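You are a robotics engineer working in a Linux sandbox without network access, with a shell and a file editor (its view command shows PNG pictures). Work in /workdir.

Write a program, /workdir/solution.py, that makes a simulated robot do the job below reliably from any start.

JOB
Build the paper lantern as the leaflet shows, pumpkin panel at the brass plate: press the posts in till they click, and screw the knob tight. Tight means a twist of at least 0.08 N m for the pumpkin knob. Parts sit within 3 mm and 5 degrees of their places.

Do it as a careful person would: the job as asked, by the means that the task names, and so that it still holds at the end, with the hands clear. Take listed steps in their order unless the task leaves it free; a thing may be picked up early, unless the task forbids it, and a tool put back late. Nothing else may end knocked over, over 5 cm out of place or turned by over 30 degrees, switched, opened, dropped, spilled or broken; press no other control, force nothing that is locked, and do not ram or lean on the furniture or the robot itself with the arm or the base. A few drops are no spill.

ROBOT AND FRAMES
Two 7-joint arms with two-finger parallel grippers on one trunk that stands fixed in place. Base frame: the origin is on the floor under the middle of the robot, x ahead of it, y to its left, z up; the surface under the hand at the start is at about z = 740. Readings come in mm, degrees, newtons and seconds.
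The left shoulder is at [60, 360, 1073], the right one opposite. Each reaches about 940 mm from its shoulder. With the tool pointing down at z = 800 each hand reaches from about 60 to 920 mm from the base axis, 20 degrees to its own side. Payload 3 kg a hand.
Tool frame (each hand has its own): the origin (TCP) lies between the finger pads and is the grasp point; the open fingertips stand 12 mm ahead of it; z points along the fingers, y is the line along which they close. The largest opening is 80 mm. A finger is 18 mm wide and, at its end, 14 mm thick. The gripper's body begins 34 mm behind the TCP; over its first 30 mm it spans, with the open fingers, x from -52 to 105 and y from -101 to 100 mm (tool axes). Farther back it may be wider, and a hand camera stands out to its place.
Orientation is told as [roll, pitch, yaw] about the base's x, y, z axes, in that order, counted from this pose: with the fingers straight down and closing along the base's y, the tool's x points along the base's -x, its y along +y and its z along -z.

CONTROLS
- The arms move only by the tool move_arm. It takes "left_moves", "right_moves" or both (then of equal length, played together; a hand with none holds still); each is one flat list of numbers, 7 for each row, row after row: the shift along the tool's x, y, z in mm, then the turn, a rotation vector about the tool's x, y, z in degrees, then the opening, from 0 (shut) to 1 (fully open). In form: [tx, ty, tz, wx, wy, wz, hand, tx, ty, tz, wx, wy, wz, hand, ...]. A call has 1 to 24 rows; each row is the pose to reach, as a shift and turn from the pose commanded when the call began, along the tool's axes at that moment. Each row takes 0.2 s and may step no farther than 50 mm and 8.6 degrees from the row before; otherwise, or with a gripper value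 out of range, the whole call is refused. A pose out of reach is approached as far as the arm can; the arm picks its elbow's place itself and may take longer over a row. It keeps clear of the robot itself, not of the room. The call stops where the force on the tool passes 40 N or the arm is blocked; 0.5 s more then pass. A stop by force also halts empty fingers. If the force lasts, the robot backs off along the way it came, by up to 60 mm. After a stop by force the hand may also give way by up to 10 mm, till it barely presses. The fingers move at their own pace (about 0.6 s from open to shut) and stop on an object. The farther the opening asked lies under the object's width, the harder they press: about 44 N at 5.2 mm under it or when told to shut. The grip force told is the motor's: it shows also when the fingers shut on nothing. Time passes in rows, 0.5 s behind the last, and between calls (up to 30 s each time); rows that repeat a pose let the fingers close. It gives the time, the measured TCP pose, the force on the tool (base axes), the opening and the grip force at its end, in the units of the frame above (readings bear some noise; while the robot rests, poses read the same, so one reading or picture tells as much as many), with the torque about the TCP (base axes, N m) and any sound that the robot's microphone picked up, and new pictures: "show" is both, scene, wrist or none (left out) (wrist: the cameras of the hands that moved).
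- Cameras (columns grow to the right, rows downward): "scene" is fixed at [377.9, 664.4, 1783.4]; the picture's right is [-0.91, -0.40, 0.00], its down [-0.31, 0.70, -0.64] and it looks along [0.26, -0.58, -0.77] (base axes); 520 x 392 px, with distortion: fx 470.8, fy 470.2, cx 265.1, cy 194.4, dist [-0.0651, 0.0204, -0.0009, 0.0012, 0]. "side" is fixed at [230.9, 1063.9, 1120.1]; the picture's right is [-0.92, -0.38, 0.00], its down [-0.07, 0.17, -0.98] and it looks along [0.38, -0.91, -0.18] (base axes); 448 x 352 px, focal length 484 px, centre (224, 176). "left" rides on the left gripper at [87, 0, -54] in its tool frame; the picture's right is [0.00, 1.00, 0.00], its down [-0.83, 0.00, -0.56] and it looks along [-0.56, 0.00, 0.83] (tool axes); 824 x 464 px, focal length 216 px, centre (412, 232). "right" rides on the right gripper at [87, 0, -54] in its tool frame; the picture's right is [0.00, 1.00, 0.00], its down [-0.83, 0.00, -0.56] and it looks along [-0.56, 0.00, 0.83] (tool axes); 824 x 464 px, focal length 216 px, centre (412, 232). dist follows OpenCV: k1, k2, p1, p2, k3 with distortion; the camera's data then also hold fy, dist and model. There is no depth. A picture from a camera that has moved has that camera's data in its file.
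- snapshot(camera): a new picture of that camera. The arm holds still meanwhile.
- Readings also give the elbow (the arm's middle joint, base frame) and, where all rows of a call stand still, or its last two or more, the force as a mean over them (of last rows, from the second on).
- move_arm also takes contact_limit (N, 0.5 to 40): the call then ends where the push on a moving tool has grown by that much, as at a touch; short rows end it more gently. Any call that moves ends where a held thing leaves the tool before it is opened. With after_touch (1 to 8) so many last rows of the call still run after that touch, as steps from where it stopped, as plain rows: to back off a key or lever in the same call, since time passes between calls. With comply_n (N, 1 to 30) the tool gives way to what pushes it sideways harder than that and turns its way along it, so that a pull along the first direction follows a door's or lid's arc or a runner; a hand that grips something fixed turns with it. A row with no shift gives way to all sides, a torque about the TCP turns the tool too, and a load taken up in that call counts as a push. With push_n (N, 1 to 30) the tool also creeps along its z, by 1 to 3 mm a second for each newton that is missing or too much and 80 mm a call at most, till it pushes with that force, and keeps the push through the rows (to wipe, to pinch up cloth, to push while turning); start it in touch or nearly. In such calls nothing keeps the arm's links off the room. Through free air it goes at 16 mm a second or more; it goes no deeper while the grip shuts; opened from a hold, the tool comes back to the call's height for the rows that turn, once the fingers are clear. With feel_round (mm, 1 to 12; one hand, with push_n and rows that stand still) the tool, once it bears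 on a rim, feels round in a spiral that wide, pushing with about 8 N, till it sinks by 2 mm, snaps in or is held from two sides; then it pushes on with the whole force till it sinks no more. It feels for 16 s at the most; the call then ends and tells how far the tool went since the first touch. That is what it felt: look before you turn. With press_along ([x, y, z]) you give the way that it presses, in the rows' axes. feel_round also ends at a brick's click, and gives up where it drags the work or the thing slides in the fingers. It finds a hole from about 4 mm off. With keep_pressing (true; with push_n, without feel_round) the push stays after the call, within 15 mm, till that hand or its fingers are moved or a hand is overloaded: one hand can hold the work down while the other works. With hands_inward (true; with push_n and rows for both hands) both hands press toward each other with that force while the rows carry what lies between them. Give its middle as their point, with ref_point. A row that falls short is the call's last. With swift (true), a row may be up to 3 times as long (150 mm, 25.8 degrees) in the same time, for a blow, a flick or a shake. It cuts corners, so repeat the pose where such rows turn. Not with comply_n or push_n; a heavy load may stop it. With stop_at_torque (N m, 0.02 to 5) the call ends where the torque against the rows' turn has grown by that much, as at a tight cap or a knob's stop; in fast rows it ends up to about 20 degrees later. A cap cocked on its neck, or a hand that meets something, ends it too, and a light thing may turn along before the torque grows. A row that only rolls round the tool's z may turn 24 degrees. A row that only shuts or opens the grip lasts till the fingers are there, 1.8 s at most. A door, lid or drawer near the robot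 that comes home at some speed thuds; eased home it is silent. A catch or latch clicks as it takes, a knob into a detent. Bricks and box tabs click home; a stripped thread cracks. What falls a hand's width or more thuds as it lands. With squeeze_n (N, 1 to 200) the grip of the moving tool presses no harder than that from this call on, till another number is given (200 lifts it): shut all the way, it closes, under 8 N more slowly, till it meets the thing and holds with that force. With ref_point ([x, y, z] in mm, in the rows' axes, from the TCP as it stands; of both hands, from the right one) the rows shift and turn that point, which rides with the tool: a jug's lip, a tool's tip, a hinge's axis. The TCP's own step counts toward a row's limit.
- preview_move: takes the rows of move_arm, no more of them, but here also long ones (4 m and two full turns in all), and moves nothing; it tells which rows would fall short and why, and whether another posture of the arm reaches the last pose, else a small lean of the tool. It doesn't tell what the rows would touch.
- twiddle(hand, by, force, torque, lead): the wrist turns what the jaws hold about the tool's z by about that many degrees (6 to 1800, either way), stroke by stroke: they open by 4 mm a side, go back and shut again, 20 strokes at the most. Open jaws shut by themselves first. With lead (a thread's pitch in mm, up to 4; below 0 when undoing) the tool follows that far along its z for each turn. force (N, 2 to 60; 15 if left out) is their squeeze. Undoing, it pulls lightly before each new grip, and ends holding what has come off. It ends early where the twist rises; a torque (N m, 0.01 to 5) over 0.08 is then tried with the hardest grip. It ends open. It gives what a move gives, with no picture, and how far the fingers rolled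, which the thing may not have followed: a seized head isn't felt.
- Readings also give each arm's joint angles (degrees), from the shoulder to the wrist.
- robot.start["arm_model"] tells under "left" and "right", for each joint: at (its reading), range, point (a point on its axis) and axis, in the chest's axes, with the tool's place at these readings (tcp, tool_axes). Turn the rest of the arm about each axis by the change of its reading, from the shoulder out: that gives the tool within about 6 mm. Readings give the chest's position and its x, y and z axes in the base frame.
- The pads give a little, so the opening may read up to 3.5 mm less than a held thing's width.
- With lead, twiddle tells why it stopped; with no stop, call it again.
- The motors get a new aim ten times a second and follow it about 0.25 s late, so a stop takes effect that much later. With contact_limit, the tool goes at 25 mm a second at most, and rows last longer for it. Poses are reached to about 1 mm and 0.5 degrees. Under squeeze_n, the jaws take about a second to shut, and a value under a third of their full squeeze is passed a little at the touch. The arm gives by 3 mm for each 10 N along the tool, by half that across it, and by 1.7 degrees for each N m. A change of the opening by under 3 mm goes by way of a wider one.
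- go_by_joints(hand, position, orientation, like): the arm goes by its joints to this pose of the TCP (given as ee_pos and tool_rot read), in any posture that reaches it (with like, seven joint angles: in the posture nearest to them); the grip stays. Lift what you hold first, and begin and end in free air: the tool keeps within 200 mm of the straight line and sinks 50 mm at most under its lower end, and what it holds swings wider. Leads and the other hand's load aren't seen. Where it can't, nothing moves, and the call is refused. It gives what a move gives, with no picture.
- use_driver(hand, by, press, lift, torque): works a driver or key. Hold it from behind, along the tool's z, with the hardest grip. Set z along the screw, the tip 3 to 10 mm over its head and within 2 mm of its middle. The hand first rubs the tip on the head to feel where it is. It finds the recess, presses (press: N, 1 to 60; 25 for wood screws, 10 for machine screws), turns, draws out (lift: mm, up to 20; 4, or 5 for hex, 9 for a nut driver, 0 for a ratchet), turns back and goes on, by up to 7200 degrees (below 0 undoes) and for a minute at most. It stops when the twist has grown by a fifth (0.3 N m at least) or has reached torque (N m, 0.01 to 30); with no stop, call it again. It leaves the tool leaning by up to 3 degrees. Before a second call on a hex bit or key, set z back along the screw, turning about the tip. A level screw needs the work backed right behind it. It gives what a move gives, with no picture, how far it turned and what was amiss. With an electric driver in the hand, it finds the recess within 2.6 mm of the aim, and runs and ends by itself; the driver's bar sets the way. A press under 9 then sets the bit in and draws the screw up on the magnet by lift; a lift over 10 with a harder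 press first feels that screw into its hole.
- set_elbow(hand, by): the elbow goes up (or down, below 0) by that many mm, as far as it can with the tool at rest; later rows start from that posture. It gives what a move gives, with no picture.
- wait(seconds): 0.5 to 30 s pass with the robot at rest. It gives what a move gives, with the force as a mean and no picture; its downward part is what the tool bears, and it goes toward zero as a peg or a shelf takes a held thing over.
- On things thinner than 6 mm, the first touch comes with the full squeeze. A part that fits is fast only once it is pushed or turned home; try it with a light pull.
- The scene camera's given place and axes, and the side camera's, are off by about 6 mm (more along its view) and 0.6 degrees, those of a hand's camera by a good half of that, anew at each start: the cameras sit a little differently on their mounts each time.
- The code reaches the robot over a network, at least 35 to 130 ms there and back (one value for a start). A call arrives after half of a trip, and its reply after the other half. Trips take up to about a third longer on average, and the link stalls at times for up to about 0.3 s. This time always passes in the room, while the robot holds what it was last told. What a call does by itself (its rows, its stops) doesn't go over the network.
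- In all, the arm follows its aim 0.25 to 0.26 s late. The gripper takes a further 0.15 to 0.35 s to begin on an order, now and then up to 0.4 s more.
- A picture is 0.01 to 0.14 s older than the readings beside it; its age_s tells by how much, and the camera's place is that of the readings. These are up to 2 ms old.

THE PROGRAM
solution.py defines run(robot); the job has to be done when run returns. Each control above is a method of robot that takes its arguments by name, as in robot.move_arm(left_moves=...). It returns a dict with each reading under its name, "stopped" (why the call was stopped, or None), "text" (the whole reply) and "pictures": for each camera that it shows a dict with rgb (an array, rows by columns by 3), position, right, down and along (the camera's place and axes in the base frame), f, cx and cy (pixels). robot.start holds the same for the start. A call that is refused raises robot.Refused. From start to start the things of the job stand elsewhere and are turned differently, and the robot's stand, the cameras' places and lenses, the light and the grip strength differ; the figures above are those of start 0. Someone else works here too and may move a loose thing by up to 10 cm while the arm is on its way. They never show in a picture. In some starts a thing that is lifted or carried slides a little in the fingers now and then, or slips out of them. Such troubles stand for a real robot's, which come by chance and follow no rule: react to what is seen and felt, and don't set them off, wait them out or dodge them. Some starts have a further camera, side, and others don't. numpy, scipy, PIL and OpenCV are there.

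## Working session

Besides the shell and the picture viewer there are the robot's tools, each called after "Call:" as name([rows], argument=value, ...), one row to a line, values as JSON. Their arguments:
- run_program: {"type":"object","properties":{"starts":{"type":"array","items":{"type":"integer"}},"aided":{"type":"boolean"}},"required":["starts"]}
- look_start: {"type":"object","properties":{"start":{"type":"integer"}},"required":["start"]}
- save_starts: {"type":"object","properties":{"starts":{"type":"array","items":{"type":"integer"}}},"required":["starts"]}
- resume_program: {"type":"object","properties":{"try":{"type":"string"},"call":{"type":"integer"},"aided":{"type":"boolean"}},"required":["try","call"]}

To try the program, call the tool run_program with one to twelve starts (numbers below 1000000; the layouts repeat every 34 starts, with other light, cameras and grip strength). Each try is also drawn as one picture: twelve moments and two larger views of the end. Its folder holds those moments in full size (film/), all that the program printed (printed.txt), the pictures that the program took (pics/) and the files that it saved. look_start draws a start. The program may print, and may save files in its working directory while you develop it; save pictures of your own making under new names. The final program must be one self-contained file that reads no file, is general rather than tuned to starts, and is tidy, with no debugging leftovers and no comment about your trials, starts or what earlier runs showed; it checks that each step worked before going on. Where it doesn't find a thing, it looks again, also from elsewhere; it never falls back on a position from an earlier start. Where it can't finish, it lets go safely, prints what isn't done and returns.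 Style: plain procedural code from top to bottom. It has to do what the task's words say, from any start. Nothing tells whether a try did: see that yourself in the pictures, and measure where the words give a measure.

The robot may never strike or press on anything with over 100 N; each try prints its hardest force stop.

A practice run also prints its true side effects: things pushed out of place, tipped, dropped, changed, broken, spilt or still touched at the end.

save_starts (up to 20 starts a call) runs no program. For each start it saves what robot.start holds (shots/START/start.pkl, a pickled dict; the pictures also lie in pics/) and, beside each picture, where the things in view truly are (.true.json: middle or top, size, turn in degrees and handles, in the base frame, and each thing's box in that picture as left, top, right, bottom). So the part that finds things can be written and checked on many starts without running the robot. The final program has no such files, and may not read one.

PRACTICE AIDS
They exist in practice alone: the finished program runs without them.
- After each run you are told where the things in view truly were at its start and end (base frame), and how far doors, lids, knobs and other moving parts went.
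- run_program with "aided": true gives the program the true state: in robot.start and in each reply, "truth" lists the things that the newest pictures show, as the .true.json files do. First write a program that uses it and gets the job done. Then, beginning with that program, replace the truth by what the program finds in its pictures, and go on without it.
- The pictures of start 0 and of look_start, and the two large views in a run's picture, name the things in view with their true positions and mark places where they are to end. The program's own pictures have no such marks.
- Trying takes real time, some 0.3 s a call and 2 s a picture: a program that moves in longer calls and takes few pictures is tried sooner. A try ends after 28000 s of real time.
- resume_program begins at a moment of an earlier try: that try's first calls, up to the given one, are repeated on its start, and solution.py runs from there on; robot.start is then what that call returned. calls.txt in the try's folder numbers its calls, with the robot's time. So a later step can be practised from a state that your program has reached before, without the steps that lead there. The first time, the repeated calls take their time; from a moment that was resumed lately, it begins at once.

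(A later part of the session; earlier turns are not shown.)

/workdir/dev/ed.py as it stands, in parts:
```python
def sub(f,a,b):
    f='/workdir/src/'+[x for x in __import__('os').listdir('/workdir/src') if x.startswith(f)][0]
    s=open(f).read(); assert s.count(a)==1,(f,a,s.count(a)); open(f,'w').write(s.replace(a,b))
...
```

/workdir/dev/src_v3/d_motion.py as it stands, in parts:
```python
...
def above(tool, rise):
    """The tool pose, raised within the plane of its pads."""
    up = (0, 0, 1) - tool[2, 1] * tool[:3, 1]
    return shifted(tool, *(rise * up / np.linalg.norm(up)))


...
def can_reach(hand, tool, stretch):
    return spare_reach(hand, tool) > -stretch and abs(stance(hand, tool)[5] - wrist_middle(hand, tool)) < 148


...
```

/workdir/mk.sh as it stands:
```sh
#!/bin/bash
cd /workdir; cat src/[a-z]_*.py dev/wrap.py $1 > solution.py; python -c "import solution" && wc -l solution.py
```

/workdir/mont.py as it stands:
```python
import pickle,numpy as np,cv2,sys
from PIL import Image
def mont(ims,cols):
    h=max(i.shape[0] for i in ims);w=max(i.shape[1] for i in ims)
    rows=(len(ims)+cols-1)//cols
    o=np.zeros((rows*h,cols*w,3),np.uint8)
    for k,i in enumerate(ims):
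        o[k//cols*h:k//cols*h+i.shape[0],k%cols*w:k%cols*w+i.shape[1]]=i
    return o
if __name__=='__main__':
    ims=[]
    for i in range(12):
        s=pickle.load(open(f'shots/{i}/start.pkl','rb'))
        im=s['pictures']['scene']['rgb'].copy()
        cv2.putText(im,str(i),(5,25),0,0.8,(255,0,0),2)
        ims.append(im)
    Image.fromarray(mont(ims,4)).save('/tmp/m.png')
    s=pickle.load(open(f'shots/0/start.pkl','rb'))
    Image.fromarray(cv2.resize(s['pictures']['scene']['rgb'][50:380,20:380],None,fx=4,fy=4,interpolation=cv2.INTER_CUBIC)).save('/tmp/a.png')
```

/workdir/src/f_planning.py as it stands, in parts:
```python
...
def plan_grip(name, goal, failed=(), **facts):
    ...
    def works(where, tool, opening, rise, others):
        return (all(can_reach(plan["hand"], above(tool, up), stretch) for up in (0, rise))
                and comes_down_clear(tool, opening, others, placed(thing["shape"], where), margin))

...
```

```bash
cd /workdir; cat src/c_vision.py src/d_motion.py
```

```text
# ---------------------------------------------------------------- seeing

# Where a hand camera sits by design: its right, down and viewing axes and its place, in the tool frame.
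CAMERA_PITCH = np.radians(34.25)
CAMERA_MOUNT = np.array([[0, -np.cos(CAMERA_PITCH), -np.sin(CAMERA_PITCH), 87],
                         [1, 0, 0, 0],
                         [0, -np.sin(CAMERA_PITCH), np.cos(CAMERA_PITCH), -54],
                         [0, 0, 0, 1]])
MAT_RGB = np.array([125.0, 180.0, 152.0])
# For each colour: weights on red, green and blue that grow toward the inside of such a piece.
CONTRAST = {"dark": (-0.33, -0.34, -0.33), "hole": (-0.66, -0.68, -0.66), "brass": (0.7, 0.3, -1.0),
            "purple": (0.2, -1.0, 0.8), "white": (0.3, 0.0, 0.7), "orange": (1.0, -0.4, -0.6),
            "red": (0.6, -0.8, -0.2), "green": (0.0, 0.8, -1.0),
            "grey": [(-0.33, -0.34, -0.33), (0.67, -2.34, 0.67)]}
# The colours that have no edges inside a piece, other than by shading.
PLAIN_COLOURS = ("purple", "orange", "red", "green")

mounts = {"left": CAMERA_MOUNT.copy(), "right": CAMERA_MOUNT.copy()}
gains = {}


def white_balance(rgb):
    """The gain on each channel that gives the cutting mat its known colour."""
    r, g, b = rgb.reshape(-1, 3).astype(float).T
    greenish = (g > 1.15 * r) & (b > 0.65 * g) & (b < 1.15 * g) & (g > 50) & (g < 250)
    if greenish.sum() < 3000:
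        return None
    return MAT_RGB / np.median(np.c_[r, g, b][greenish], axis=0)


def colour_masks(rgb):
    hue, sat, val = cv2.split(cv2.cvtColor(cv2.GaussianBlur(rgb, (0, 0), 0.7), cv2.COLOR_RGB2HSV))
    dark = (val < 115) & (sat < 0.3 + 8 / (val + 1))
    mat = (hue > 120) & (hue < 185) & (sat > 0.14)
    return {"dark": dark, "mat": mat, "grey": dark & ~mat,
            "brass": (hue > 30) & (hue < 70) & (sat > 0.5),
            "purple": (hue > 250) & (hue < 305) & (sat > 0.33),
            "white": (sat < 0.17) & (val > 135),
            "orange": (hue > 10) & (hue < 34) & (sat > 0.56),
            "red": ((hue > 340) | (hue < 10)) & (sat > 0.5),
            "green": (hue > 70) & (hue < 112) & (sat > 0.42)}


def look_alike(a, b):
    """Grey is the dark colour too, but told from the shadows on the mat."""
    return a == b or {a, b} == {"dark", "grey"}


def make_view(hand, picture, tool, opening):
    gain = white_balance(picture["rgb"])
    if gain is not None:
        gains[hand] = gain
    rgb = (picture["rgb"] * gains.get(hand, np.ones(3))).astype(np.float32)
    return {"hand": hand, "tool": tool, "rgb": rgb, "masks": colour_masks(rgb), "f": picture["f"],
            "centre": np.array([picture["cx"], picture["cy"]]) - 0.5,
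            "fingers": placed(gripper_shape(opening), tool)}


def camera_of(view):
    return view["tool"] @ mounts[view["hand"]]


def project(view, points, camera=None):
    local = carried(inverse(camera_of(view) if camera is None else camera), points)
    return local[..., :2] / np.maximum(local[..., 2:], 1e-3) * view["f"] + view["centre"]


def in_picture(view, pixels, border=4):
    height, width = view["rgb"].shape[:2]
    return np.all((pixels > border) & (pixels < np.array([width, height]) - 1 - border), axis=-1)


def blocked(eye, points, pieces, margin):
    """Which of the points lie behind one of the pieces, each grown by the margin."""
    result = np.zeros(len(points), bool)
    for p in pieces:
        if p["planes"] is None:
            continue
        normals, offsets = p["planes"][:, :3], p["planes"][:, 3] - margin
        start = normals @ eye + offsets
        facing = start > 0
        if facing.any():
            end = points @ normals.T + offsets
            near = np.flatnonzero((end[:, facing] < 0).all(axis=1))
            if len(near):
                crossing = start / (start - end[near] + 1e-12)
                leave = np.where((end[near] > 0) & ~facing, crossing, 1.0).min(axis=1)
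                result[near] |= crossing[:, facing].max(axis=1) < leave
    return result


def outlines(view, shape, others, spacing=4.0):
    """The visible outline of each coloured piece: (piece, points, outward normals in the
    picture, outward steps of 1 mm in space, number of points on the whole outline)."""
    camera = camera_of(view)
    eye = camera[:3, 3]
    found = []
    for p in shape:
        if p["colour"] is None or ((p["points"] - eye) @ camera[:3, 2]).min() < 10:
            continue
        pixels = project(view, p["points"])
        order = cv2.convexHull(pixels.astype(np.float32), returnPoints=False)[:, 0]
        ring, flat = p["points"][order], pixels[order]
        sides = np.roll(flat, -1, axis=0) - flat
        lengths = np.linalg.norm(sides, axis=1) + 1e-9
        ends = np.cumsum(lengths)
        along = np.linspace(0, ends[-1], int(np.clip(ends[-1] / spacing, 12, 240)), endpoint=False) + 0.5
        if len(ring) < 10:
            short = (lengths > 2.5) & (lengths < 3 * spacing)
            along = np.concatenate([along] + [ends[short] - share * lengths[short] for share in (0.35, 0.5, 0.65)])
        side = np.minimum(np.searchsorted(ends, along), len(ends) - 1)
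        part = (1 - (ends[side] - along) / lengths[side])[:, None]
        points = ring[side] * (1 - part) + np.roll(ring, -1, axis=0)[side] * part
        normals = np.c_[sides[side, 1], -sides[side, 0]] / lengths[side, None]
        outward = normals @ camera[:3, :2].T
        keep = in_picture(view, project(view, points)) & ~blocked(eye, points, view["fingers"], 1.5)
        keep &= ~blocked(eye, points, shape, -0.3) & ~blocked(eye, points, others, 0.5)
        alike = [q for q in shape + others if look_alike(q["colour"], p["colour"]) and q is not p]
        keep &= ~blocked(eye, eye + 3 * (points + 1.5 * outward - eye), alike, 0.0)
        if keep.any():
            found.append((p, points[keep], normals[keep], outward[keep], len(points)))
    return found


def colour_at(view, colour, points):
    pixels = project(view, points)
    inside = in_picture(view, pixels, 0)
    columns, rows = np.moveaxis(np.where(inside[..., None], pixels, 0).round().astype(int), -1, 0)
    return view["masks"][colour][rows, columns] & inside


def match(view, shape, others, shifts=np.zeros((1, 3))):
    """For each shift of the shape, how much of its outline parts its colour from another.
    A shape that is mostly hidden scores low."""
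    total, weight, whole = np.zeros(len(shifts)), 0.0, 0.0
    for p, points, _, outward, count in outlines(view, shape, others, spacing=7.0):
        if p["inset"] > 0:
            inner = colour_at(view, p["colour"], points - p["inset"] * outward + shifts[:, None])
            outer = colour_at(view, p["colour"], points + 4.5 * outward + shifts[:, None])
            total += np.sqrt(len(points)) * (inner & ~outer).mean(axis=1)
            weight += np.sqrt(len(points))
            whole += np.sqrt(count)
    return total / max(weight, 0.7 * whole, 3.0)


def search(view, shape, others, centre, span, yaws=(0,), tile=60.0, step=3.0):
    """Likely poses of the shape within span of the centre pose, as (score, pose), the best first."""
    offsets = np.arange(-tile / 2, tile / 2, step)
    shifts = np.array([(x, y, 0.0) for x in offsets for y in offsets])

    def best_near(start):
        scores = match(view, placed(shape, start), others, shifts)
        return scores.max(), shifted(start, *np.median(shifts[scores >= scores.max() - 0.02], axis=0))

    def distinct(candidates):
        kept = []
        for score, where in sorted(candidates, key=lambda item: -item[0]):
            if all(apart(where, other) > 35 for _, other in kept):
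                kept.append((score, where))
        return kept[:6]

    counts = np.ceil(np.asarray(span) / tile - 0.5).astype(int)
    tiles = [shifted(centre, i * tile, j * tile) for i, j in itertools.product(*(range(-n, n + 1) for n in counts))]
    found = distinct(best_near(middle) for middle in tiles if colour_at(
        view, shape[0]["colour"], carried(middle, shape[0]["points"])[:, None] + shifts[::3]).any())
    return distinct(best_near(where @ upright(0, 0, 0, yaw)) for _, where in found for yaw in yaws)


def edges_near(view, colour, pixels, normals, reach):
    """The nearest edge of this colour along each normal: (offsets in pixels, contrasts)."""
    key = "contrast " + colour
    if key not in view:
        view[key] = (view["rgb"] @ np.array(CONTRAST[colour], np.float32, ndmin=2).T).min(axis=2)
    steps = np.arange(-reach - 2, reach + 2.01, 0.25)
    tangents = np.c_[-normals[:, 1], normals[:, 0]]
    profile = 0
    for aside in (-1.0, 0.0, 1.0):
        line = pixels[:, None] + normals[:, None] * steps[:, None] + aside * tangents[:, None]
        profile = profile + map_coordinates(view[key], [line[..., 1], line[..., 0]], order=1, mode="nearest") / 3
    slope = -8 * gaussian_filter1d(profile, 2.4, axis=1, order=1, mode="nearest")
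    peaks = (slope[:, 1:-1] >= slope[:, :-2]) & (slope[:, 1:-1] > slope[:, 2:]) & (abs(steps[1:-1]) <= reach)
    merit = np.where(peaks, slope[:, 1:-1] * np.exp(-0.5 * (steps[1:-1] / reach) ** 2), 0)
    best, rows = merit.argmax(axis=1) + 1, np.arange(len(pixels))
    before, top, after = slope[rows, best - 1], slope[rows, best], slope[rows, best + 1]
    fraction = np.clip(0.5 * (before - after) / np.minimum(before - 2 * top + after, -1e-6), -1, 1)
    offsets = steps[best] + 0.25 * fraction
    found = merit.max(axis=1) > 0
    if colour in PLAIN_COLOURS:
        beyond = pixels + normals * (offsets[:, None] + 3)
        found &= ~map_coordinates(view["masks"][colour], beyond.T[::-1], order=0)
    return offsets, np.where(found, top, 0)


def balanced_mean(values, normals):
    """The mean over an outline, in which its upright and its level stretches count alike."""
    return np.mean(values @ normals ** 2 / (np.sum(normals ** 2, axis=0) + 1e-9))


def edge_share(view, shape, others):
    """How well the outline of each piece lies on edges in the picture, from 0 to 1."""
    shares = [0.0]
    for p, points, normals, _, _ in outlines(view, shape, others):
        offsets, contrast = edges_near(view, p["colour"], project(view, points), normals, 3)
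        shares.append(balanced_mean(np.clip((contrast - 8) / 25, 0, 1) * np.exp(-(offsets / 2) ** 2), normals))
    return np.sum(shares) / max(1, len(shares) - 1)


def refine(views, shape, others, start, spread, reaches=(5, 3, 2, 1.5), calibrate=False):
    """Fits the shape's edges to the views, from the start pose. The spread tells how far the pose
    may be off: shifts along and turns about its own axes. With calibrate, the camera's mount is
    fitted too. Returns the pose and the share of the outline that fits."""
    hand, before = views[0]["hand"], dict(mounts)
    spread = np.r_[spread, (4, 4, 4, 0.6, 0.6, 0.6) if calibrate else np.zeros(6)]
    free = np.flatnonzero(spread)
    change = np.zeros(12)

    def misses(values):
        where, askew = start @ pose(values[:3], values[3:6]), pose(values[6:9], values[9:])
        return np.concatenate([
            ((project(view, carried(where, points), view["tool"] @ before[view["hand"]] @ askew) - seen) * normals).sum(1)
            for view, points, normals, seen, _ in marks])

    share = 0.0
    for reach in reaches:
        where = start @ pose(change[:3], change[3:6])
        marks, leeway = [], []
        for view in views:
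            for p, points, normals, outward, _ in outlines(view, placed(shape, where), others):
                pixels = project(view, points)
                leeway += list(np.linalg.norm(project(view, points + 0.6 * outward) - pixels, axis=1).clip(min=1))
                offsets, contrast = edges_near(view, p["colour"], pixels, normals, reach)
                marks.append((view, carried(inverse(where), points), normals, pixels + normals * offsets[:, None],
                              np.clip((contrast - 8) / 25, 0, 1)))
        if not marks:
            return start, 0.0
        trust = np.concatenate([mark[4] for mark in marks])
        for _ in range(4):
            miss = misses(change)
            slopes = np.stack([(misses(change + 0.01 * np.eye(12)[i]) - miss) / 0.01 for i in free], axis=1)
            weights = trust / (1 + (miss / (0.3 * reach)) ** 2) ** 2
            prior = 1 / spread[free] ** 2
            change[free] -= np.linalg.solve(slopes.T @ (weights[:, None] * slopes) + np.diag(prior),
                                            slopes.T @ (weights * miss) + prior * change[free])
        share = balanced_mean((abs(misses(change)) < leeway) & (trust > 0), np.vstack([mark[2] for mark in marks]))
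        mounts[hand] = before[hand] @ pose(change[6:9], change[9:])
    return start @ pose(change[:3], change[3:6]), share


def evidence(view, colour, others, table, doubtful):
    """A map of the picture: 1 where the colour shows on the table, and -1 where it doesn't show.
    Where one of the other pieces may account for the colour, it counts as doubtful."""
    camera = camera_of(view)
    pixels = np.dstack(np.indices(view["rgb"].shape[:2])[::-1])
    rays = np.dstack([(pixels - view["centre"]) / view["f"], np.ones(pixels.shape[:2])]) @ camera[:3, :3].T
    ground = camera[:2, 3] + rays[..., :2] * (TABLE_Z - camera[2, 3]) / np.minimum(rays[..., 2:], -1e-3)
    on_table = (abs(ground - table[:2, 3]) < TABLE_SPAN).all(axis=2)
    votes = np.where(view["masks"][colour], on_table, -1).astype(np.float32)
    for p in others + view["fingers"]:
        if carried(inverse(camera), p["points"])[:, 2].min() > 10:
            outline = cv2.convexHull(project(view, p["points"]).round().astype(np.int32))
            cover = cv2.fillConvexPoly(np.zeros(votes.shape, np.uint8), outline, 1)
            cover = cv2.dilate(cover, np.ones((5, 5))) > 0
            explained = p["colour"] is None or look_alike(p["colour"], colour)
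            votes[cover] = votes[cover].clip(-0.5, doubtful if explained else 1)
    return cv2.GaussianBlur(votes, (0, 0), 1.0)


def frame_marks(low, high):
    """Points a little inside the edges of a box."""
    steps = itertools.product(*(np.linspace(-1, 1, max(2, int(size / 9))) for size in high - low))
    return (low + high) / 2 + np.array([v for v in steps if sum(np.abs(v) == 1) > 1]) * (0.45 * (high - low) - 1)


def votes_for(points, maps):
    """How far the maps of evidence, each with its view, speak for each point."""
    return np.mean([map_coordinates(votes, np.moveaxis(project(view, points), -1, 0)[::-1], order=1)
                    for view, votes in maps], axis=0)


def settle(marks, maps, starts, scatter, turning):
    """Scatters the poses less and less, and keeps those whose marks get the most votes.
    Returns the score and the pose of the best."""
    chance, count = np.random.default_rng(0), 3000
    places, turns = starts[:, :3, 3], Rotation.from_matrix(starts[:, :3, :3])
    for scale in np.geomspace(scatter, 0.5, 16):
        picks = chance.integers(len(places), size=count)
        places = places[picks] + chance.normal(0, scale / 2, (count, 3))
        turns = turns[picks] * Rotation.from_rotvec(chance.normal(0, scale, (count, 3)) * turning, degrees=True)
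        scores = votes_for(places[:, None] + marks @ turns.inv().as_matrix(), maps).mean(axis=1)
        best = np.argsort(-scores)[:count // 20]
        places, turns = places[best], turns[best]
    return scores.max(), pose(places[0], turns[0].as_rotvec(degrees=True))


# ---------------------------------------------------------------- moving

SHOULDERS = {"left": np.array([60.0, 360.0, 1073.0]), "right": np.array([60.0, -360.0, 1073.0])}
MIRROR = {"left": -1, "right": 1}
OTHER = {"left": "right", "right": "left"}
DOWN = np.diag([-1.0, 1.0, -1.0, 1.0])

link = {"robot": None, "reply": None, "sounds": ""}
aims, aim_weights, openings = {}, {}, {}


class Stuck(Exception):
    """The job can't go on."""


def pointing_down(x, y, z, yaw=0.0, tilt=0.0):
    """A tool pose. The tilt leans the hand toward its camera."""
    return upright(x, y, z, yaw) @ pose(turn=(0, -tilt, 0)) @ DOWN


def above(tool, rise):
    """The tool pose, raised within the plane of its pads."""
    up = (0, 0, 1) - tool[2, 1] * tool[:3, 1]
    return shifted(tool, *(rise * up / np.linalg.norm(up)))


def reading(hand, name):
    return np.array(link["reply"][f"{hand}_{name}"], float)


def tool_pose(hand):
    turn = Rotation.from_euler("xyz", reading(hand, "tool_rot"), degrees=True).as_rotvec(degrees=True)
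    return pose(reading(hand, "ee_pos"), turn) @ DOWN


def take_aim(hand):
    """Takes the measured pose for the commanded one."""
    aims[hand], aim_weights[hand] = tool_pose(hand), 1


def command(control, **arguments):
    reply = link["reply"] = getattr(link["robot"], control)(**arguments)
    link["sounds"] += " ".join(line for line in reply["text"].splitlines() if line.startswith("heard"))
    return reply


def stance(hand, tool):
    """The tool's position, its lean about x and y, and its yaw counted within the wrist's range."""
    axis = np.cross((0, 0, -1), tool[:3, 2])
    lean = axis / (np.linalg.norm(axis) + 1e-12) * lean_of(tool)
    middle = wrist_middle(hand, tool)
    yaw = (yaw_of(pose(turn=-lean) @ tool @ DOWN) - middle + 180) % 360 - 180 + middle
    return np.r_[tool[:3, 3], lean[:2], yaw]


def bearing(hand, where):
    x, y, _ = where[:3, 3] - SHOULDERS[hand]
    return np.degrees(np.arctan2(y, x))


def wrist_middle(hand, tool):
    """The yaw at which the wrist is in the middle of its range."""
    return bearing(hand, tool) + 45 * MIRROR[hand]


def spare_reach(hand, tool):
    wrist = tool[:3, 3] - 207 * tool[:3, 2] - SHOULDERS[hand]
    along = wrist @ tool[:3, 2]
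    return 716 - np.hypot(along, np.sqrt(wrist @ wrist - along ** 2) - 88)


def can_reach(hand, tool, stretch):
    return spare_reach(hand, tool) > -stretch and abs(stance(hand, tool)[5] - wrist_middle(hand, tool)) < 148


def drawn_in(hand, tool):
    """The pose, drawn toward the shoulder until it is within reach."""
    inward = SHOULDERS[hand][:2] - tool[:2, 3]
    for _ in range(3):
        tool = shifted(tool, *(inward / np.linalg.norm(inward) * max(0, -spare_reach(hand, tool))))
    return tool


def play(hand, poses, **options):
    """Sends the poses as rows, and keeps track of the commanded pose. True if all were reached."""
    for first in range(0, len(poses), 20):
        part = poses[first:first + 20]
        steps = [inverse(aims[hand]) @ p for p in part]
        rows = [float(v) for s in steps for v in (*s[:3, 3], *turn_of(s), openings[hand] / 80)]
        reply = command("move_arm", **{hand + "_moves": rows}, **options)
        if reply["stopped"] or "out of reach" in reply["text"]:
            take_aim(hand)
            return False
        aims[hand] = part[-1]
        if np.linalg.norm(reading(hand, "ft_force")) < 2.5:
            aim_weights[hand] = min(aim_weights[hand] + 1, 8)
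            miss = inverse(aims[hand]) @ tool_pose(hand)
            aims[hand] = aims[hand] @ pose(miss[:3, 3] / aim_weights[hand], turn_of(miss) / aim_weights[hand])
    return True


def move(hand, *way, step=45.0, turn=7.5, **options):
    """Goes through the poses in straight lines."""
    poses, start = [], stance(hand, aims[hand])
    for target in way:
        end = stance(hand, target)
        count = int(np.ceil(max(np.linalg.norm(end[:3] - start[:3]) / step, np.linalg.norm(end[3:] - start[3:]) / turn)))
        poses += [pose(v[:3], (v[3], v[4], 0)) @ upright(0, 0, 0, v[5]) @ DOWN
                  for v in np.linspace(start, end, count + 1)[1:]]
        start = end
    return play(hand, poses, **options)


def elbow_swing(hand):
    """How far the elbow stands off the upright plane through the shoulder and the wrist."""
    wrist = aims[hand] @ pose((0, 0, -207))
    return abs(carried(upright(0, 0, 0, -bearing(hand, wrist)), reading(hand, "elbow") - SHOULDERS[hand])[1])


def set_opening(hand, opening, **options):
    openings[hand] = opening
    play(hand, [aims[hand]] * 5, **options)
    return float(reading(hand, "width"))


def look(hand):
    picture = link["robot"].snapshot(camera=hand)["pictures"][hand]
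    return make_view(hand, picture, tool_pose(hand), float(reading(hand, "width")))
```

```bash
cd /workdir; cat src/e_finding.py; cat dev/drop.py dev/e13.py; cat dev/t29.py dev/t21.py
```

```text
# ---------------------------------------------------------------- finding

# Poses (x, y, z, yaw), counted from the mat's middle, from which the right hand's camera overlooks
# its side of the table. The left hand's are their mirror images.
LOOKOUTS = [(50, -330, 265, 90), (-150, -330, 285, 0), (-170, -130, 285, 0)]
FURTHER_LOOKOUTS = [(50, -200, 265, 0), (-130, -330, 265, 90), (-90, -80, 265, 130), (-200, -200, 265, -45)]
FIRST_LOOKOUTS = [(560, -130, 1030, 0), (480, -200, 1100, 0), (640, -250, 1050, 45)]
RESTS = {"left": (430, 340, 1060), "right": (430, -340, 1060)}
REST_JOINTS = [0, -31, 0, 150, 0, 60, 0]

things = {}


def body_of(name):
    return placed(things[name]["shape"], things[name]["pose"])


def scenery(*left_out):
    return [p for name, thing in things.items() if "pose" in thing and name not in left_out for p in body_of(name)]


def held_by(hand):
    return [name for name, thing in things.items() if thing["hand"] == hand]


def rest(hand):
    """Takes the hand out of the other's way, and its elbow back on top, away from the wall."""
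    if apart(aims[hand], pose(RESTS[hand])) > 5 and travel(hand, pointing_down(*RESTS[hand])) and elbow_swing(hand) > 30:
        command("go_by_joints", hand=hand, position=list(RESTS[hand]), orientation=[0, 0, 0], like=REST_JOINTS)
        take_aim(hand)
        note("reset", hand, elbow_swing(hand), aims[hand], link["reply"][hand + "_joint angles"])


def travel(hand, target):
    """Takes the hand, and what it holds, to the target, over the top of everything on the table."""
    if apart(target, pose(RESTS[hand])) > 5 and not held_by(OTHER[hand]):
        rest(OTHER[hand])
    if apart(aims[hand], target) > 12 or angle_between(aims[hand], target) > 6:
        held = held_by(hand)
        load = [p for name in held for p in placed(things[name]["shape"], things[name]["held"])]
        points = np.vstack([p["points"] for p in gripper_shape(80) + load])
        hang = max(-(points @ tool[2, :3]).min() for tool in (aims[hand], target)) + (35 if held else 15)
        level = max([MAT_Z + 130] + [p["points"][:, 2].max() for p in scenery("leaflet", *held)]) + hang
        if not move(hand, *[drawn_in(hand, shifted(t, z=max(0, level - t[2, 3]))) for t in (aims[hand], target)]):
            return False
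        if elbow_swing(hand) > 75:
            command("set_elbow", hand=hand, by=150)
            take_aim(hand)
            note("elbow", hand, elbow_swing(hand), reading(hand, "elbow"))
    return move(hand, target)


def look_from(hand, tool):
    travel(hand, drawn_in(hand, tool))
    return look(hand)


def overlook(hand, spots):
    side = MIRROR[hand]
    return [look_from(hand, things["mat"]["pose"] @ pointing_down(x, side * y, z, side * yaw)) for x, y, z, yaw in spots]


def views_round(hand, where):
    middle = upright(*where[:2, 3], MAT_Z, bearing(hand, where))
    return [look_from(hand, middle @ upright(0, 0, 0, MIRROR[hand] * yaw) @ pointing_down(-short, 0, z))
            for yaw, short, z in ((-70, 20, 165), (0, 10, 235), (0, 60, 165), (110, 20, 165))]


def fit_edges(name, views, start):
    """The pose near the start that suits the views best, and the share of the outline that fits."""
    thing = things[name]
    shape, others = thing["shape"] + thing["stand"], scenery(name)
    fits = [refine(views, shape, others, start, thing["spread"], (8, 5, 3, 2, 1.5))]
    if fits[0][1] < 0.85:
        fits += [refine(views, shape, others, start @ lean, thing["spread"], (8, 5, 3, 2, 1.5)) for lean in thing["leans"]]
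    return max(fits, key=lambda item: item[1])


def best_pose(name, views, centre, span):
    """The pose of the thing on which the two clearest views agree, or None."""
    thing = things[name]
    shape, others = thing["shape"] + thing["stand"], scenery(name)
    starts, found = [], []
    for view in views:
        for score, start in search(view, shape, others, centre, span, thing["yaws"])[:2]:
            if score > thing["least_match"] - 0.2 and all(apart(start, other) > 8 for other in starts):
                starts.append(start)
    for start in starts:
        where, share = fit_edges(name, views, start)
        scores = sorted(match(view, placed(shape, where), others)[0] for view in views)[-2:]
        note("candidate", name, where, share, scores)
        vacant = clearance(carried(where, [thing["shape"][0]["points"].mean(axis=0)]), others) > -3
        if vacant and share > 0.3 and scores[-1] > thing["least_match"] and scores[0] > thing["least_match"] - 0.15:
            found.append((sum(scores) + share, where))
    return max(found, key=lambda item: item[0])[1] if found else None


def look_closer(name, views):
    """Goes round the place where the thing's colour shows unaccounted for. Returns the thing's pose
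    there, also if it lies on something or has toppled, or None."""
    thing, mat = things[name], things["mat"]["pose"]
    topples = bool(thing["side_grip"])
    if topples:
        thing["spread"] = (3, 3, 3, 3, 3, 5)
        thing["shape"] = [dict(p, colour="grey") if p["colour"] == "dark" else p for p in thing["shape"]]
    main, turning = thing["shape"][0], np.array([topples, topples, 1])
    low, high = main["points"].min(axis=0) * (1, 1, 0), main["points"].max(axis=0)
    middle = (low + high) / 2
    marks = frame_marks(low - middle, high - middle)

    def maps_of(seen, doubtful):
        return [(view, evidence(view, main["colour"], scenery(name, "stands"), mat, doubtful)) for view in seen]

    maps = maps_of(views, 0)
    grid = carried(mat, list(itertools.product(*(np.arange(-s, s, 6) for s in TABLE_SPAN), range(0, 160, 6))))
    places = grid[np.argsort(-votes_for(grid, maps))[:300]].repeat(10, axis=0)
    turns = Rotation.random(len(places), random_state=0).as_rotvec(degrees=True) * turning
    rough = settle(marks, maps, np.array([pose(*start) for start in zip(places, turns)]), 15, turning)[1]
    close = views_round("left" if rough[1, 3] > 0 else "right", rough)
    score, rough = settle(marks, maps_of(views + 3 * close, 0.5), rough[None], 6, turning)
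    if name.startswith("post"):
        rough = rough @ upright(0, 0, 0, np.degrees(np.arctan2(rough[2, 0], -rough[2, 1])))
    starts = [rough @ pose(turn=(flip, 0, 0)) @ pose(-middle) for flip in ((0, 180) if topples else (0,))]
    fits = [fit_edges(name, close, start) for start in starts]
    for where, share in fits: note("closer", name, where @ pose(middle), score, share, where[2, :3], [0])
    where, share = max(fits, key=lambda item: item[1])
    return where if score > 0.15 and share > 0.5 else None


def find(name, views=()):
    """Searches the whole table for the thing, with more views from elsewhere until it shows."""
    thing = things[name]
    thing.pop("pose", None)
    views = list(views)
    for spots in ([] if views else LOOKOUTS, FURTHER_LOOKOUTS):
        views += overlook("right", spots) + overlook("left", spots)
        where = best_pose(name, views, upright(*things["mat"]["pose"][:2, 3], thing["level"]), TABLE_SPAN)
        if where is not None:
            break
    if where is None and name != "foot":
        where = look_closer(name, views)
    if where is None:
        raise Stuck(f"the {name} is not to be found")
    thing["pose"] = where


def measure(name, view):
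    """Measures the thing from close by, also if it has been moved. False if it is not near."""
    thing = things[name]
    where, share = fit_edges(name, [view], thing["pose"])
    score = match(view, placed(thing["shape"], where), scenery(name))[0]
    note("measure", name, where, share, score)
    if share < 0.5 or (share < 0.7 and score < 0.5):
        where = best_pose(name, [view], upright(*thing["pose"][:2, 3], thing["level"], yaw_of(thing["pose"])), (130, 130))
    if where is not None:
        thing["pose"] = where
    return where is not None


def turn_plate_forward(views):
    """Of the foot's four sides, the one that isn't dark has the brass plate."""
    plate = corners((-60, -57, -55), (-15, -5, 5, 15), (FOOT_TOP,))
    things["foot"]["pose"] = min((things["foot"]["pose"] @ upright(0, 0, 0, yaw) for yaw in (0, 90, 180, 270)),
                                 key=lambda side: sum(colour_at(v, "dark", carried(side, plate)).sum() for v in views))


def calibrate(hand, wide_views):
    """Finds how the hand's camera sits on its mount, from views all round the foot."""
    for _ in range(3):
        foot = things["foot"]["pose"]
        views = views_round(hand, foot)
        mounts[hand] = CAMERA_MOUNT.copy()
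        where, share = refine(views + wide_views, FOOT, [], foot, (10, 10, 0, 0, 0, 5), (12, 8, 5, 3, 2, 1.5, 1.5),
                              calibrate=True)
        shares = [refine([view], FOOT, [], where, (0.2, 0.2, 0, 0, 0, 0.1), (1.5,))[1] for view in views + wide_views]
        note("calibrate", hand, where, share, shares, inverse(CAMERA_MOUNT) @ mounts[hand])
        if min(shares[:4]) > 0.45:
            things["foot"]["pose"] = where
            turn_plate_forward(views)
            note("plate", things["foot"]["pose"])
            return
        wide_views = overlook(hand, LOOKOUTS)
        find("foot", wide_views)
    raise Stuck(f"the {hand} camera's views of the foot don't agree")


def find_mat(views):
    """The pose of the cutting mat, from the ground that shows its colour, or None."""
    xs, ys = np.arange(400, 1050, 3.0), np.arange(-700, 700, 3.0)
    ground = np.stack([*np.meshgrid(xs, ys, indexing="ij"), np.full((len(xs), len(ys)), MAT_Z)], axis=-1)
    green = np.any([colour_at(view, "mat", ground) for view in views], axis=0).astype(np.uint8)
    green = cv2.morphologyEx(green, cv2.MORPH_OPEN, np.ones((7, 7)))
    if not green.any():
        return None
    _, patches = cv2.connectedComponents(cv2.dilate(green, np.ones((11, 11))))
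    largest = (green > 0) & (patches == np.bincount(patches[green > 0]).argmax())
    middle, size, angle = cv2.minAreaRect(ground[largest][:, :2].astype(np.float32))
    note("mat", middle, size, angle)
    return upright(*middle, MAT_Z, (angle + 45) % 90 - 45) if np.allclose(sorted(size), 2 * MAT_HALF, atol=50) else None


def survey():
    """Calibrates both cameras and finds the mat, the leaflet and every part."""
    views = []
    for spot in FIRST_LOOKOUTS:
        views.append(look_from("right", pointing_down(*spot)))
        mat = find_mat(views)
        if mat is not None:
            break
    else:
        raise Stuck("the mat is not to be found")
    things.update(kit(), mat=part([], pose=mat), stands=part([], pose=np.eye(4)))
    views = overlook("right", LOOKOUTS)
    find("foot", views)
    calibrate("right", views)
    views += overlook("left", LOOKOUTS)
    calibrate("left", views[len(LOOKOUTS):])
    closer = find_mat(views)
    things["mat"]["pose"] = mat = mat if closer is None else closer
    leaflets = [item for view in views for item in search(view, LEAFLET, [], mat @ upright(200, 0, -6), (90, 330))[:1]]
    if leaflets:
        things["leaflet"] = part(LEAFLET, pose=max(leaflets, key=lambda item: item[0])[1])
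        note("leaflet", things["leaflet"]["pose"], [s for s, _ in leaflets])
    for name in sorted(list(kit())[1:], key=lambda name: -np.ptp(things[name]["shape"][0]["points"], axis=0).sum()):
        find(name, views)
        note("found", name, things[name]["pose"])
        things["stands"]["shape"] += placed(things[name]["stand"], things[name]["pose"])
        things[name]["stand"] = []
    posts = [name for name in things if name.startswith("post")]
    for name, where in zip(posts, sorted((things[name]["pose"] for name in posts), key=lambda p: p[1, 3])):
        things[name]["pose"] = where
    for thing in things.values():
        thing["first_pose"] = thing["pose"]

_rng = np.random.default_rng()
_drop = {"armed": None}
_play = play
def play(hand, poses, **options):
    if _drop["armed"] and len(poses) > 4:
        k = int(_rng.integers(min(4, len(poses) - 2), len(poses))); k = min(k, 18); name = _drop["armed"]; _drop["armed"] = None
        part = poses[:k + 5]
        steps = [inverse(aims[hand]) @ p for p in part]
        rows = [float(v) for i, s in enumerate(steps) for v in (*s[:3, 3], *turn_of(s), 0 if i < k else (things[name]["width"] + 10) / 80)]
        command("move_arm", **{hand + "_moves": rows}); take_aim(hand)
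        set_opening(hand, things[name]["width"] + 10)
        note("DROPPED", name, k, len(poses), tool_pose(hand))
        return False
    return _play(hand, poses, **options)

_drops = {}
_lift, _carry = lift, carry
def lift(name, hand):
    if name in _todrop and "giver" not in things:
        _todrop.remove(name); _drop["next"] = name
    return _lift(name, hand)
def carry(name, hand, where):
    if _drop.get("next") == name:
        _drop["next"] = None; _drop["armed"] = name
        rest_ = _drop.pop("armed"); _drop["armed"] = None; rest(OTHER[hand]); _drop["armed"] = rest_
    return _carry(name, hand, where)
_todrop = ["tea light", "acorn panel", "leaf panel", "bat panel", "pumpkin panel", "roof", "knob"]
_fit = fit
def fit(name):
    try: _fit(name)
    except Stuck as e:
        note("STUCK", name, str(e)); print(e); clear_hands()
import off
from off import *
import re,time
for d in sorted(glob.glob('/workdir/runs/025_*')):
    s=int(d.split('start')[1]); L_=open(d+'/log.txt').read(); best={}
    for m in re.finditer(r'p(\d+) closer (\w+ panel) <(.*?)\|(.*?)> [\d.]+ ([\d.]+)',L_):
        k=(int(m[1]),m[2]); 
        if k not in best or float(m[5])>best[k][0]: best[k]=(float(m[5]),pose([float(x) for x in m[3].split()],[float(x) for x in m[4].split()])@pose((0,0,-54.05)))
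    for (n,name),(sh,w) in best.items():
        P((25,s),n,state=True)
        for k in list(things):
            if k in kit() and k!='foot': things[k].update({a:b for a,b in kit()[k].items() if a not in('stand',)})
            if 'panel' in k and k!=name and 'pose' in things[k] and things[k]['pose'][2,2]<.99: del things[k]
        things[name]['pose']=w; print(s,n,name,w[2,:3]); t=time.time()
        p=plan_grip(name,seat_of(name)) or plan_grip(name,seat_of(name),**things[name]['top_grip']) or plan_grip(name,None,**things[name]['side_grip'])
        print('      ',bool(p),round(time.time()-t))
import off
from off import *
import re,glob
out=[]
off.note=lambda *a: out.append(" ".join(ff(x) for x in a))
same=diff=0
for d in sorted(glob.glob('/workdir/runs/019_*')):
    s=int(d.split('start')[1]); L_=open(d+'/log.txt').read()
    for m in re.finditer(r'p(\d+) plan (foot|post \d|tea light|\w+ panel|roof|knob) (\w+) (-?\d+) (\[.*?\]) (-?\d+) (-?\d+) ([\d.]+)',L_):
        name=m[2]
        try: p=raw((19,s),int(m[1])+1)
        except Exception: continue
        things.clear(); things.update(p['things'])
        for k,t in things.items():
            t.setdefault('hand',None); t.setdefault('depth',0)
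        if name not in things or 'pose' not in things[name]: continue
        goal=choose_spot() if name=='foot' else seat_of(name)
        out.clear(); r=plan_grip(name,goal)
        new=out[-1] if out else None
        old=f'{m[3]} {m[4]}'
        if new and f' {old} ' in new and new.split(']')[1].split()[:3]==[m[6],m[7],m[8]]: same+=1
        else: diff+=1; print(s,name,old,m[5],m[6],m[7],m[8],'->',new and new[:110])
print(same,diff)
```

```bash
cd /workdir; cat dev/ed.py dev/off.py; python - <<'E'
import sys; sys.path.insert(0,'dev')
from ed import *
sub('f',"""        return (all(can_reach(plan["hand"], above(tool, up), stretch) for up in (0, rise))
""","""        return (tool[2, 2] < -0.5 and all(can_reach(plan["hand"], above(tool, up), stretch) for up in (0, rise))
""")
E
./mk.sh; cd dev; time python t29.py
```

```text
def sub(f,a,b):
    f='/workdir/src/'+[x for x in __import__('os').listdir('/workdir/src') if x.startswith(f)][0]
    s=open(f).read(); assert s.count(a)==1,(f,a,s.count(a)); open(f,'w').write(s.replace(a,b))
def redefine(f,name,text):
    import re,os
    f='/workdir/src/'+[x for x in os.listdir('/workdir/src') if x.startswith(f)][0]
    s=open(f).read(); m=re.search(r'^def %s\(.*?(?=\n\n\n|\Z)'%name,s,re.S|re.M); assert m,name
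    tail=s[m.end():]
    open(f,'w').write(s[:m.start()]+text.strip('\n')+(tail if tail else '\n'))
import os;os.environ['OMP_NUM_THREADS']=os.environ['OPENBLAS_NUM_THREADS']='1'
import sys,pickle,numpy as np,cv2
sys.path[:0]=['/workdir','/workdir/dev']
from mont import mont
from PIL import Image
np.set_printoptions(precision=2,suppress=True,linewidth=200)
for f in ('a_geometry','b_kit','c_vision','d_motion','e_finding','f_planning','g_job'): exec(open(f'/workdir/src/{f}.py').read())
DOWN=np.diag([-1.,1,-1,1])
def tool_of(r,h):
    M=np.eye(4); M[:3,:3]=Rotation.from_euler('xyz',r[h+'_tool_rot'],degrees=True).as_matrix(); M=M@DOWN; M[:3,3]=r[h+'_ee_pos']; return M
def L(n,h):
    p=pickle.load(open(f'/workdir/runs/{n}.pkl','rb')); r=p['reading']
    v=make_view(h,p,tool_of(r,h),r[h+'_width']); v['truth']=p['truth']; return v
def fmt(M): return f"{M[:3,3].round(2)} rot {turn_of(M).round(2)}"
def overlay(v,shape,others=[],sc=4,pad=15,gamma=.7,whole=False,label=None):
    o=outlines(v,shape,others)
    uv=np.vstack([project(v,x[1]) for x in o]) if o else np.array([[0,0],[820,460.]])
    x0,y0=np.maximum(uv.min(0)-pad,0).astype(int);x1,y1=(uv.max(0)+pad).astype(int)
    if whole: x0,y0,x1,y1=0,0,824,464
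    if sc>10: sc=min(8,sc/max(x1-x0,y1-y0))
    im=cv2.resize((255*(np.clip(v['rgb'][y0:y1,x0:x1],0,255)/255.)**gamma).astype(np.uint8),None,fx=sc,fy=sc,interpolation=cv2.INTER_CUBIC)
    for p,P,n,*_ in o:
        px=project(v,P); off,c=edges_near(v,p['colour'],px,n,1.5)
        for (u,w),a,b in zip(px,off,c): cv2.circle(im,(int((u-x0+.5)*sc),int((w-y0+.5)*sc)),1,(0,255,255) if abs(a)<.6 and b>8 else (255,0,0),-1)
    if label: cv2.putText(im,str(label),(5,20),0,0.6,(255,0,255),2)
    return im
def show(ims,cols,f='/tmp/a.png'): Image.fromarray(mont(ims,cols)).save(f)
def fitdims(items,x0,free,reaches=(3,2,1.5,1.5),cal=None):
    """items(x)-> list of (view,shape_world,others); finite-difference on the outline points"""
    from scipy.optimize import least_squares
    x=dict(x0)
    for reach in reaches:
        marks=[]
        for k,(v,shape,others) in enumerate(items(x)):
            for p,P,n,*_ in outlines(v,shape,others):
                px=project(v,P); off,c=edges_near(v,p['colour'],px,n,reach); ok=c>12
                idx=[i for i,q in enumerate(shape) if q is p][0]
                # express P as blend of two vertices
                V=p['points']; order=cv2.convexHull(project(v,V).astype(np.float32),returnPoints=False)[:,0]
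                A=V[order];B=np.roll(A,-1,0); d=B-A
                t=np.clip(((P[:,None]-A)*d).sum(2)/((d*d).sum(1)+1e-9),0,1); e=np.linalg.norm(A+t[...,None]*d-P[:,None],axis=2); j=e.argmin(1)
                marks.append((k,idx,order[j][ok],np.roll(order,-1)[j][ok],t[np.arange(len(j)),j][ok][:,None],n[ok],(px+n*off[:,None])[ok]))
        def res(val):
            y=dict(x);y.update(zip(free,val)); it=items(y); o=[]
            for k,idx,a,b,t,n,q in marks:
                V=it[k][1][idx]['points']; o.append(((project(it[k][0],V[a]*(1-t)+V[b]*t)-q)*n).sum(1))
            o.append([(y[k]-x0[k])*0.03 for k in free])
            return np.concatenate(o)
        r=least_squares(res,[x[k] for k in free],loss='cauchy',f_scale=reach*.25,diff_step=None,x_scale=1,max_nfev=8); x.update(zip(free,r.x))
    items(x)
    print('n',len(r.fun),'med',np.median(abs(r.fun)).round(3),'inl',(abs(r.fun)<.6).mean().round(2),{k:round(float(x[k]),2) for k in free})
    return x
import json
def SV(i,h):
    s=pickle.load(open(f'/workdir/shots/{i}/start.pkl','rb'))
    v=make_view(h,s['pictures'][h],tool_of(s,h),80)
    v['truth']=json.load(open(f'/workdir/shots/{i}/pics/000_{h}.true.json'))['things']
    return v
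def u8(v): return np.clip(v['rgb'],0,255).astype(np.uint8)
def maskpic(v):
    o=np.full(v['rgb'].shape,128,np.uint8)
    for k,c in (('mat',(100,170,140)),('dark',(0,0,0)),('white',(255,255,255)),('brass',(255,255,0)),('orange',(255,128,0)),('red',(255,0,0)),('green',(0,255,0)),('purple',(160,0,255))): o[v['masks'][k]]=c
    return o
import glob
def _f(x):
    if isinstance(x, np.ndarray) and x.shape == (4, 4): return f"<{x[0,3]:.1f} {x[1,3]:.1f} {x[2,3]:.1f}|" + " ".join(f"{v:.1f}" for v in turn_of(x)) + ">"
    if isinstance(x, (float, np.floating)): return f"{x:.2f}"
    if isinstance(x, (list, tuple)): return "[" + " ".join(_f(v) for v in x) + "]"
    return str(x)
def note(*a): print(*[_f(x) for x in a])
def raw(run,n):
    d=f'/workdir/runs/{run[0]:03d}_start{run[1]}' if isinstance(run,tuple) else glob.glob(f'/workdir/runs/{run:03d}_*')[0]
    return pickle.load(open(d+f'/p{n}.pkl','rb'))
def P(run,n,state=False):
    p=raw(run,n); p['rgb']=cv2.imdecode(p['rgb'],1); r=p['reading']; h=p['hand']
    v=make_view(h,p,tool_of(r,h),r[h+'_width']); v['truth']=p['truth']; v['reading']=r; v['n']=n
    if state: things.clear(); things.update(p['things']); mounts.update(p['mounts'])
    return v
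def pics(run,ns,cols=2,crop=None,sc=1,gamma=.8):
    ims=[]
    for n in ns:
        im=(255*(u8(P(run,n))/255.)**gamma).astype(np.uint8)
        if crop: im=im[crop[1]:crop[3],crop[0]:crop[2]]
        im=cv2.resize(im,None,fx=sc,fy=sc,interpolation=cv2.INTER_CUBIC); cv2.putText(im,str(n),(5,20),0,0.7,(255,0,0),2); ims.append(im)
    show(ims,cols)
ff=_f
1443 solution.py
12 81 acorn panel [0.99 0.07 0.12]
plan acorn panel right -90 [685.35 114.38 771.94   8.61  -5.62 -57.85] 10 0 4.00 [ -0.  24. 112.] 74
       True 0
12 102 leaf panel [ 1.   -0.01  0.  ]
plan leaf panel left -90 [ 717.82  101.26  771.52  -16.27    2.06 -186.2 ] 74 4.00 [-0. 45. 25.]
       True 0
12 123 bat panel [ 0. -0.  1.]
plan bat panel right -90 [ 793.13 -243.42  839.95    0.03   -0.09  -56.3 ] 0 0 9.00 [ 0.  0. 94.] 0
       True 0
12 151 pumpkin panel [-0.91 -0.42  0.06]
plan pumpkin panel left -90 [632.26 141.33 772.86 -25.11 -17.32 -21.33] -9 0 9.00 [  0.   0. 112.] -68
       True 0
14 84 acorn panel [ 0.1  -0.    0.99]
plan acorn panel right 90 [747.74 -97.03 845.42  30.29 -26.62  57.81] 0 0 4.00 [ -0. -20. 100.] 0
       True 0
14 111 leaf panel [-0.5   0.    0.87]
       False 1
14 132 bat panel [0.12 0.01 0.99]
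plan bat panel right 90 [720.91 -54.61 856.85  12.88  -1.58  -5.47] -3 0 9.00 [  0.   0. 112.] -20
       True 2
14 153 pumpkin panel [-0.97 -0.25 -0.09]
plan pumpkin panel left -90 [771.35 210.98 774.82 -21.59 -13.33  -3.44] -10 0 4.00 [  0. -24. 112.] -74
       True 0
27 87 acorn panel [ 1. -0. -0.]
       False 0
27 108 leaf panel [-0.   -0.99  0.12]
plan leaf panel left 90 [ 774.42  146.33  836.29  -20.23    6.9  -179.56] -20 9.00 [ -0. -45.  45.]
       True 0
27 129 leaf panel [ 0.   -0.99  0.12]
plan leaf panel left 90 [ 774.23  146.    836.04  -19.93    6.8  -179.63] -20 9.00 [ -0. -45.  45.]
       True 0
27 150 leaf panel [-0.   -0.99  0.12]
plan leaf panel left 90 [ 774.35  146.2   836.22  -20.07    6.82 -179.65] -20 9.00 [ -0. -45.  45.]
       True 0
27 180 bat panel [-0.97 -0.24 -0.  ]
plan bat panel right 90 [ 759.77 -296.59  773.17    0.89   -8.36  -83.95] 68 4.00 [ -0. -45.  13.]
       True 0
27 201 pumpkin panel [0.98 0.21 0.01]
plan pumpkin panel left -90 [682.09 145.56 772.81  11.32 -22.03 -93.36] 9 0 2.00 [ -0.  32. 112.] 68
       True 0
9 85 acorn panel [-0.97  0.    0.24]
plan acorn panel right 90 [ 814.7  -238.61  780.18   18.61    9.89   28.57] 8 0 4.00 [  0.  24. 112.] 55
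       True 0
9 106 leaf panel [-0.33 -0.    0.94]
plan leaf panel left 90 [709.81  15.78 835.07  11.28 -22.01 -24.84] 0 0 4.00 [ -0. -20.  94.] 0
       True 0
9 143 leaf panel [ 1.    0.   -0.01]
plan leaf panel left 90 [796.26 241.93 778.21 -28.05   1.    -0.51] -62 9.00 [ -0. -45.  45.]
       True 0
9 164 bat panel [-0.97 -0.23 -0.02]
plan bat panel right 90 [ 811.   -242.24  783.17   18.85   11.26   27.87] 55 4.00 [ -0. -45.  65.]
       True 0
9 185 pumpkin panel [ 0.86 -0.48  0.18]
plan pumpkin panel left -90 [621.28 -74.4  794.23  17.64 -47.25 -30.83] 6 0 2.00 [ -0.  24. 112.] 35
       True 0
real	0m8.535s
user	0m8.399s
sys	0m0.144s
```

```bash
cd /workdir; sed 's/^_todrop = .*/_todrop = ["acorn panel", "leaf panel", "bat panel", "pumpkin panel"]/' dev/e13.py > dev/e14.py; cat >> dev/e14.py <<'E'
_fit2 = fit
def fit(name):
    if name not in ("roof", "knob"): _fit2(name)
E
./mk.sh "dev/drop.py dev/e14.py"
```

```text
1479 solution.py
```

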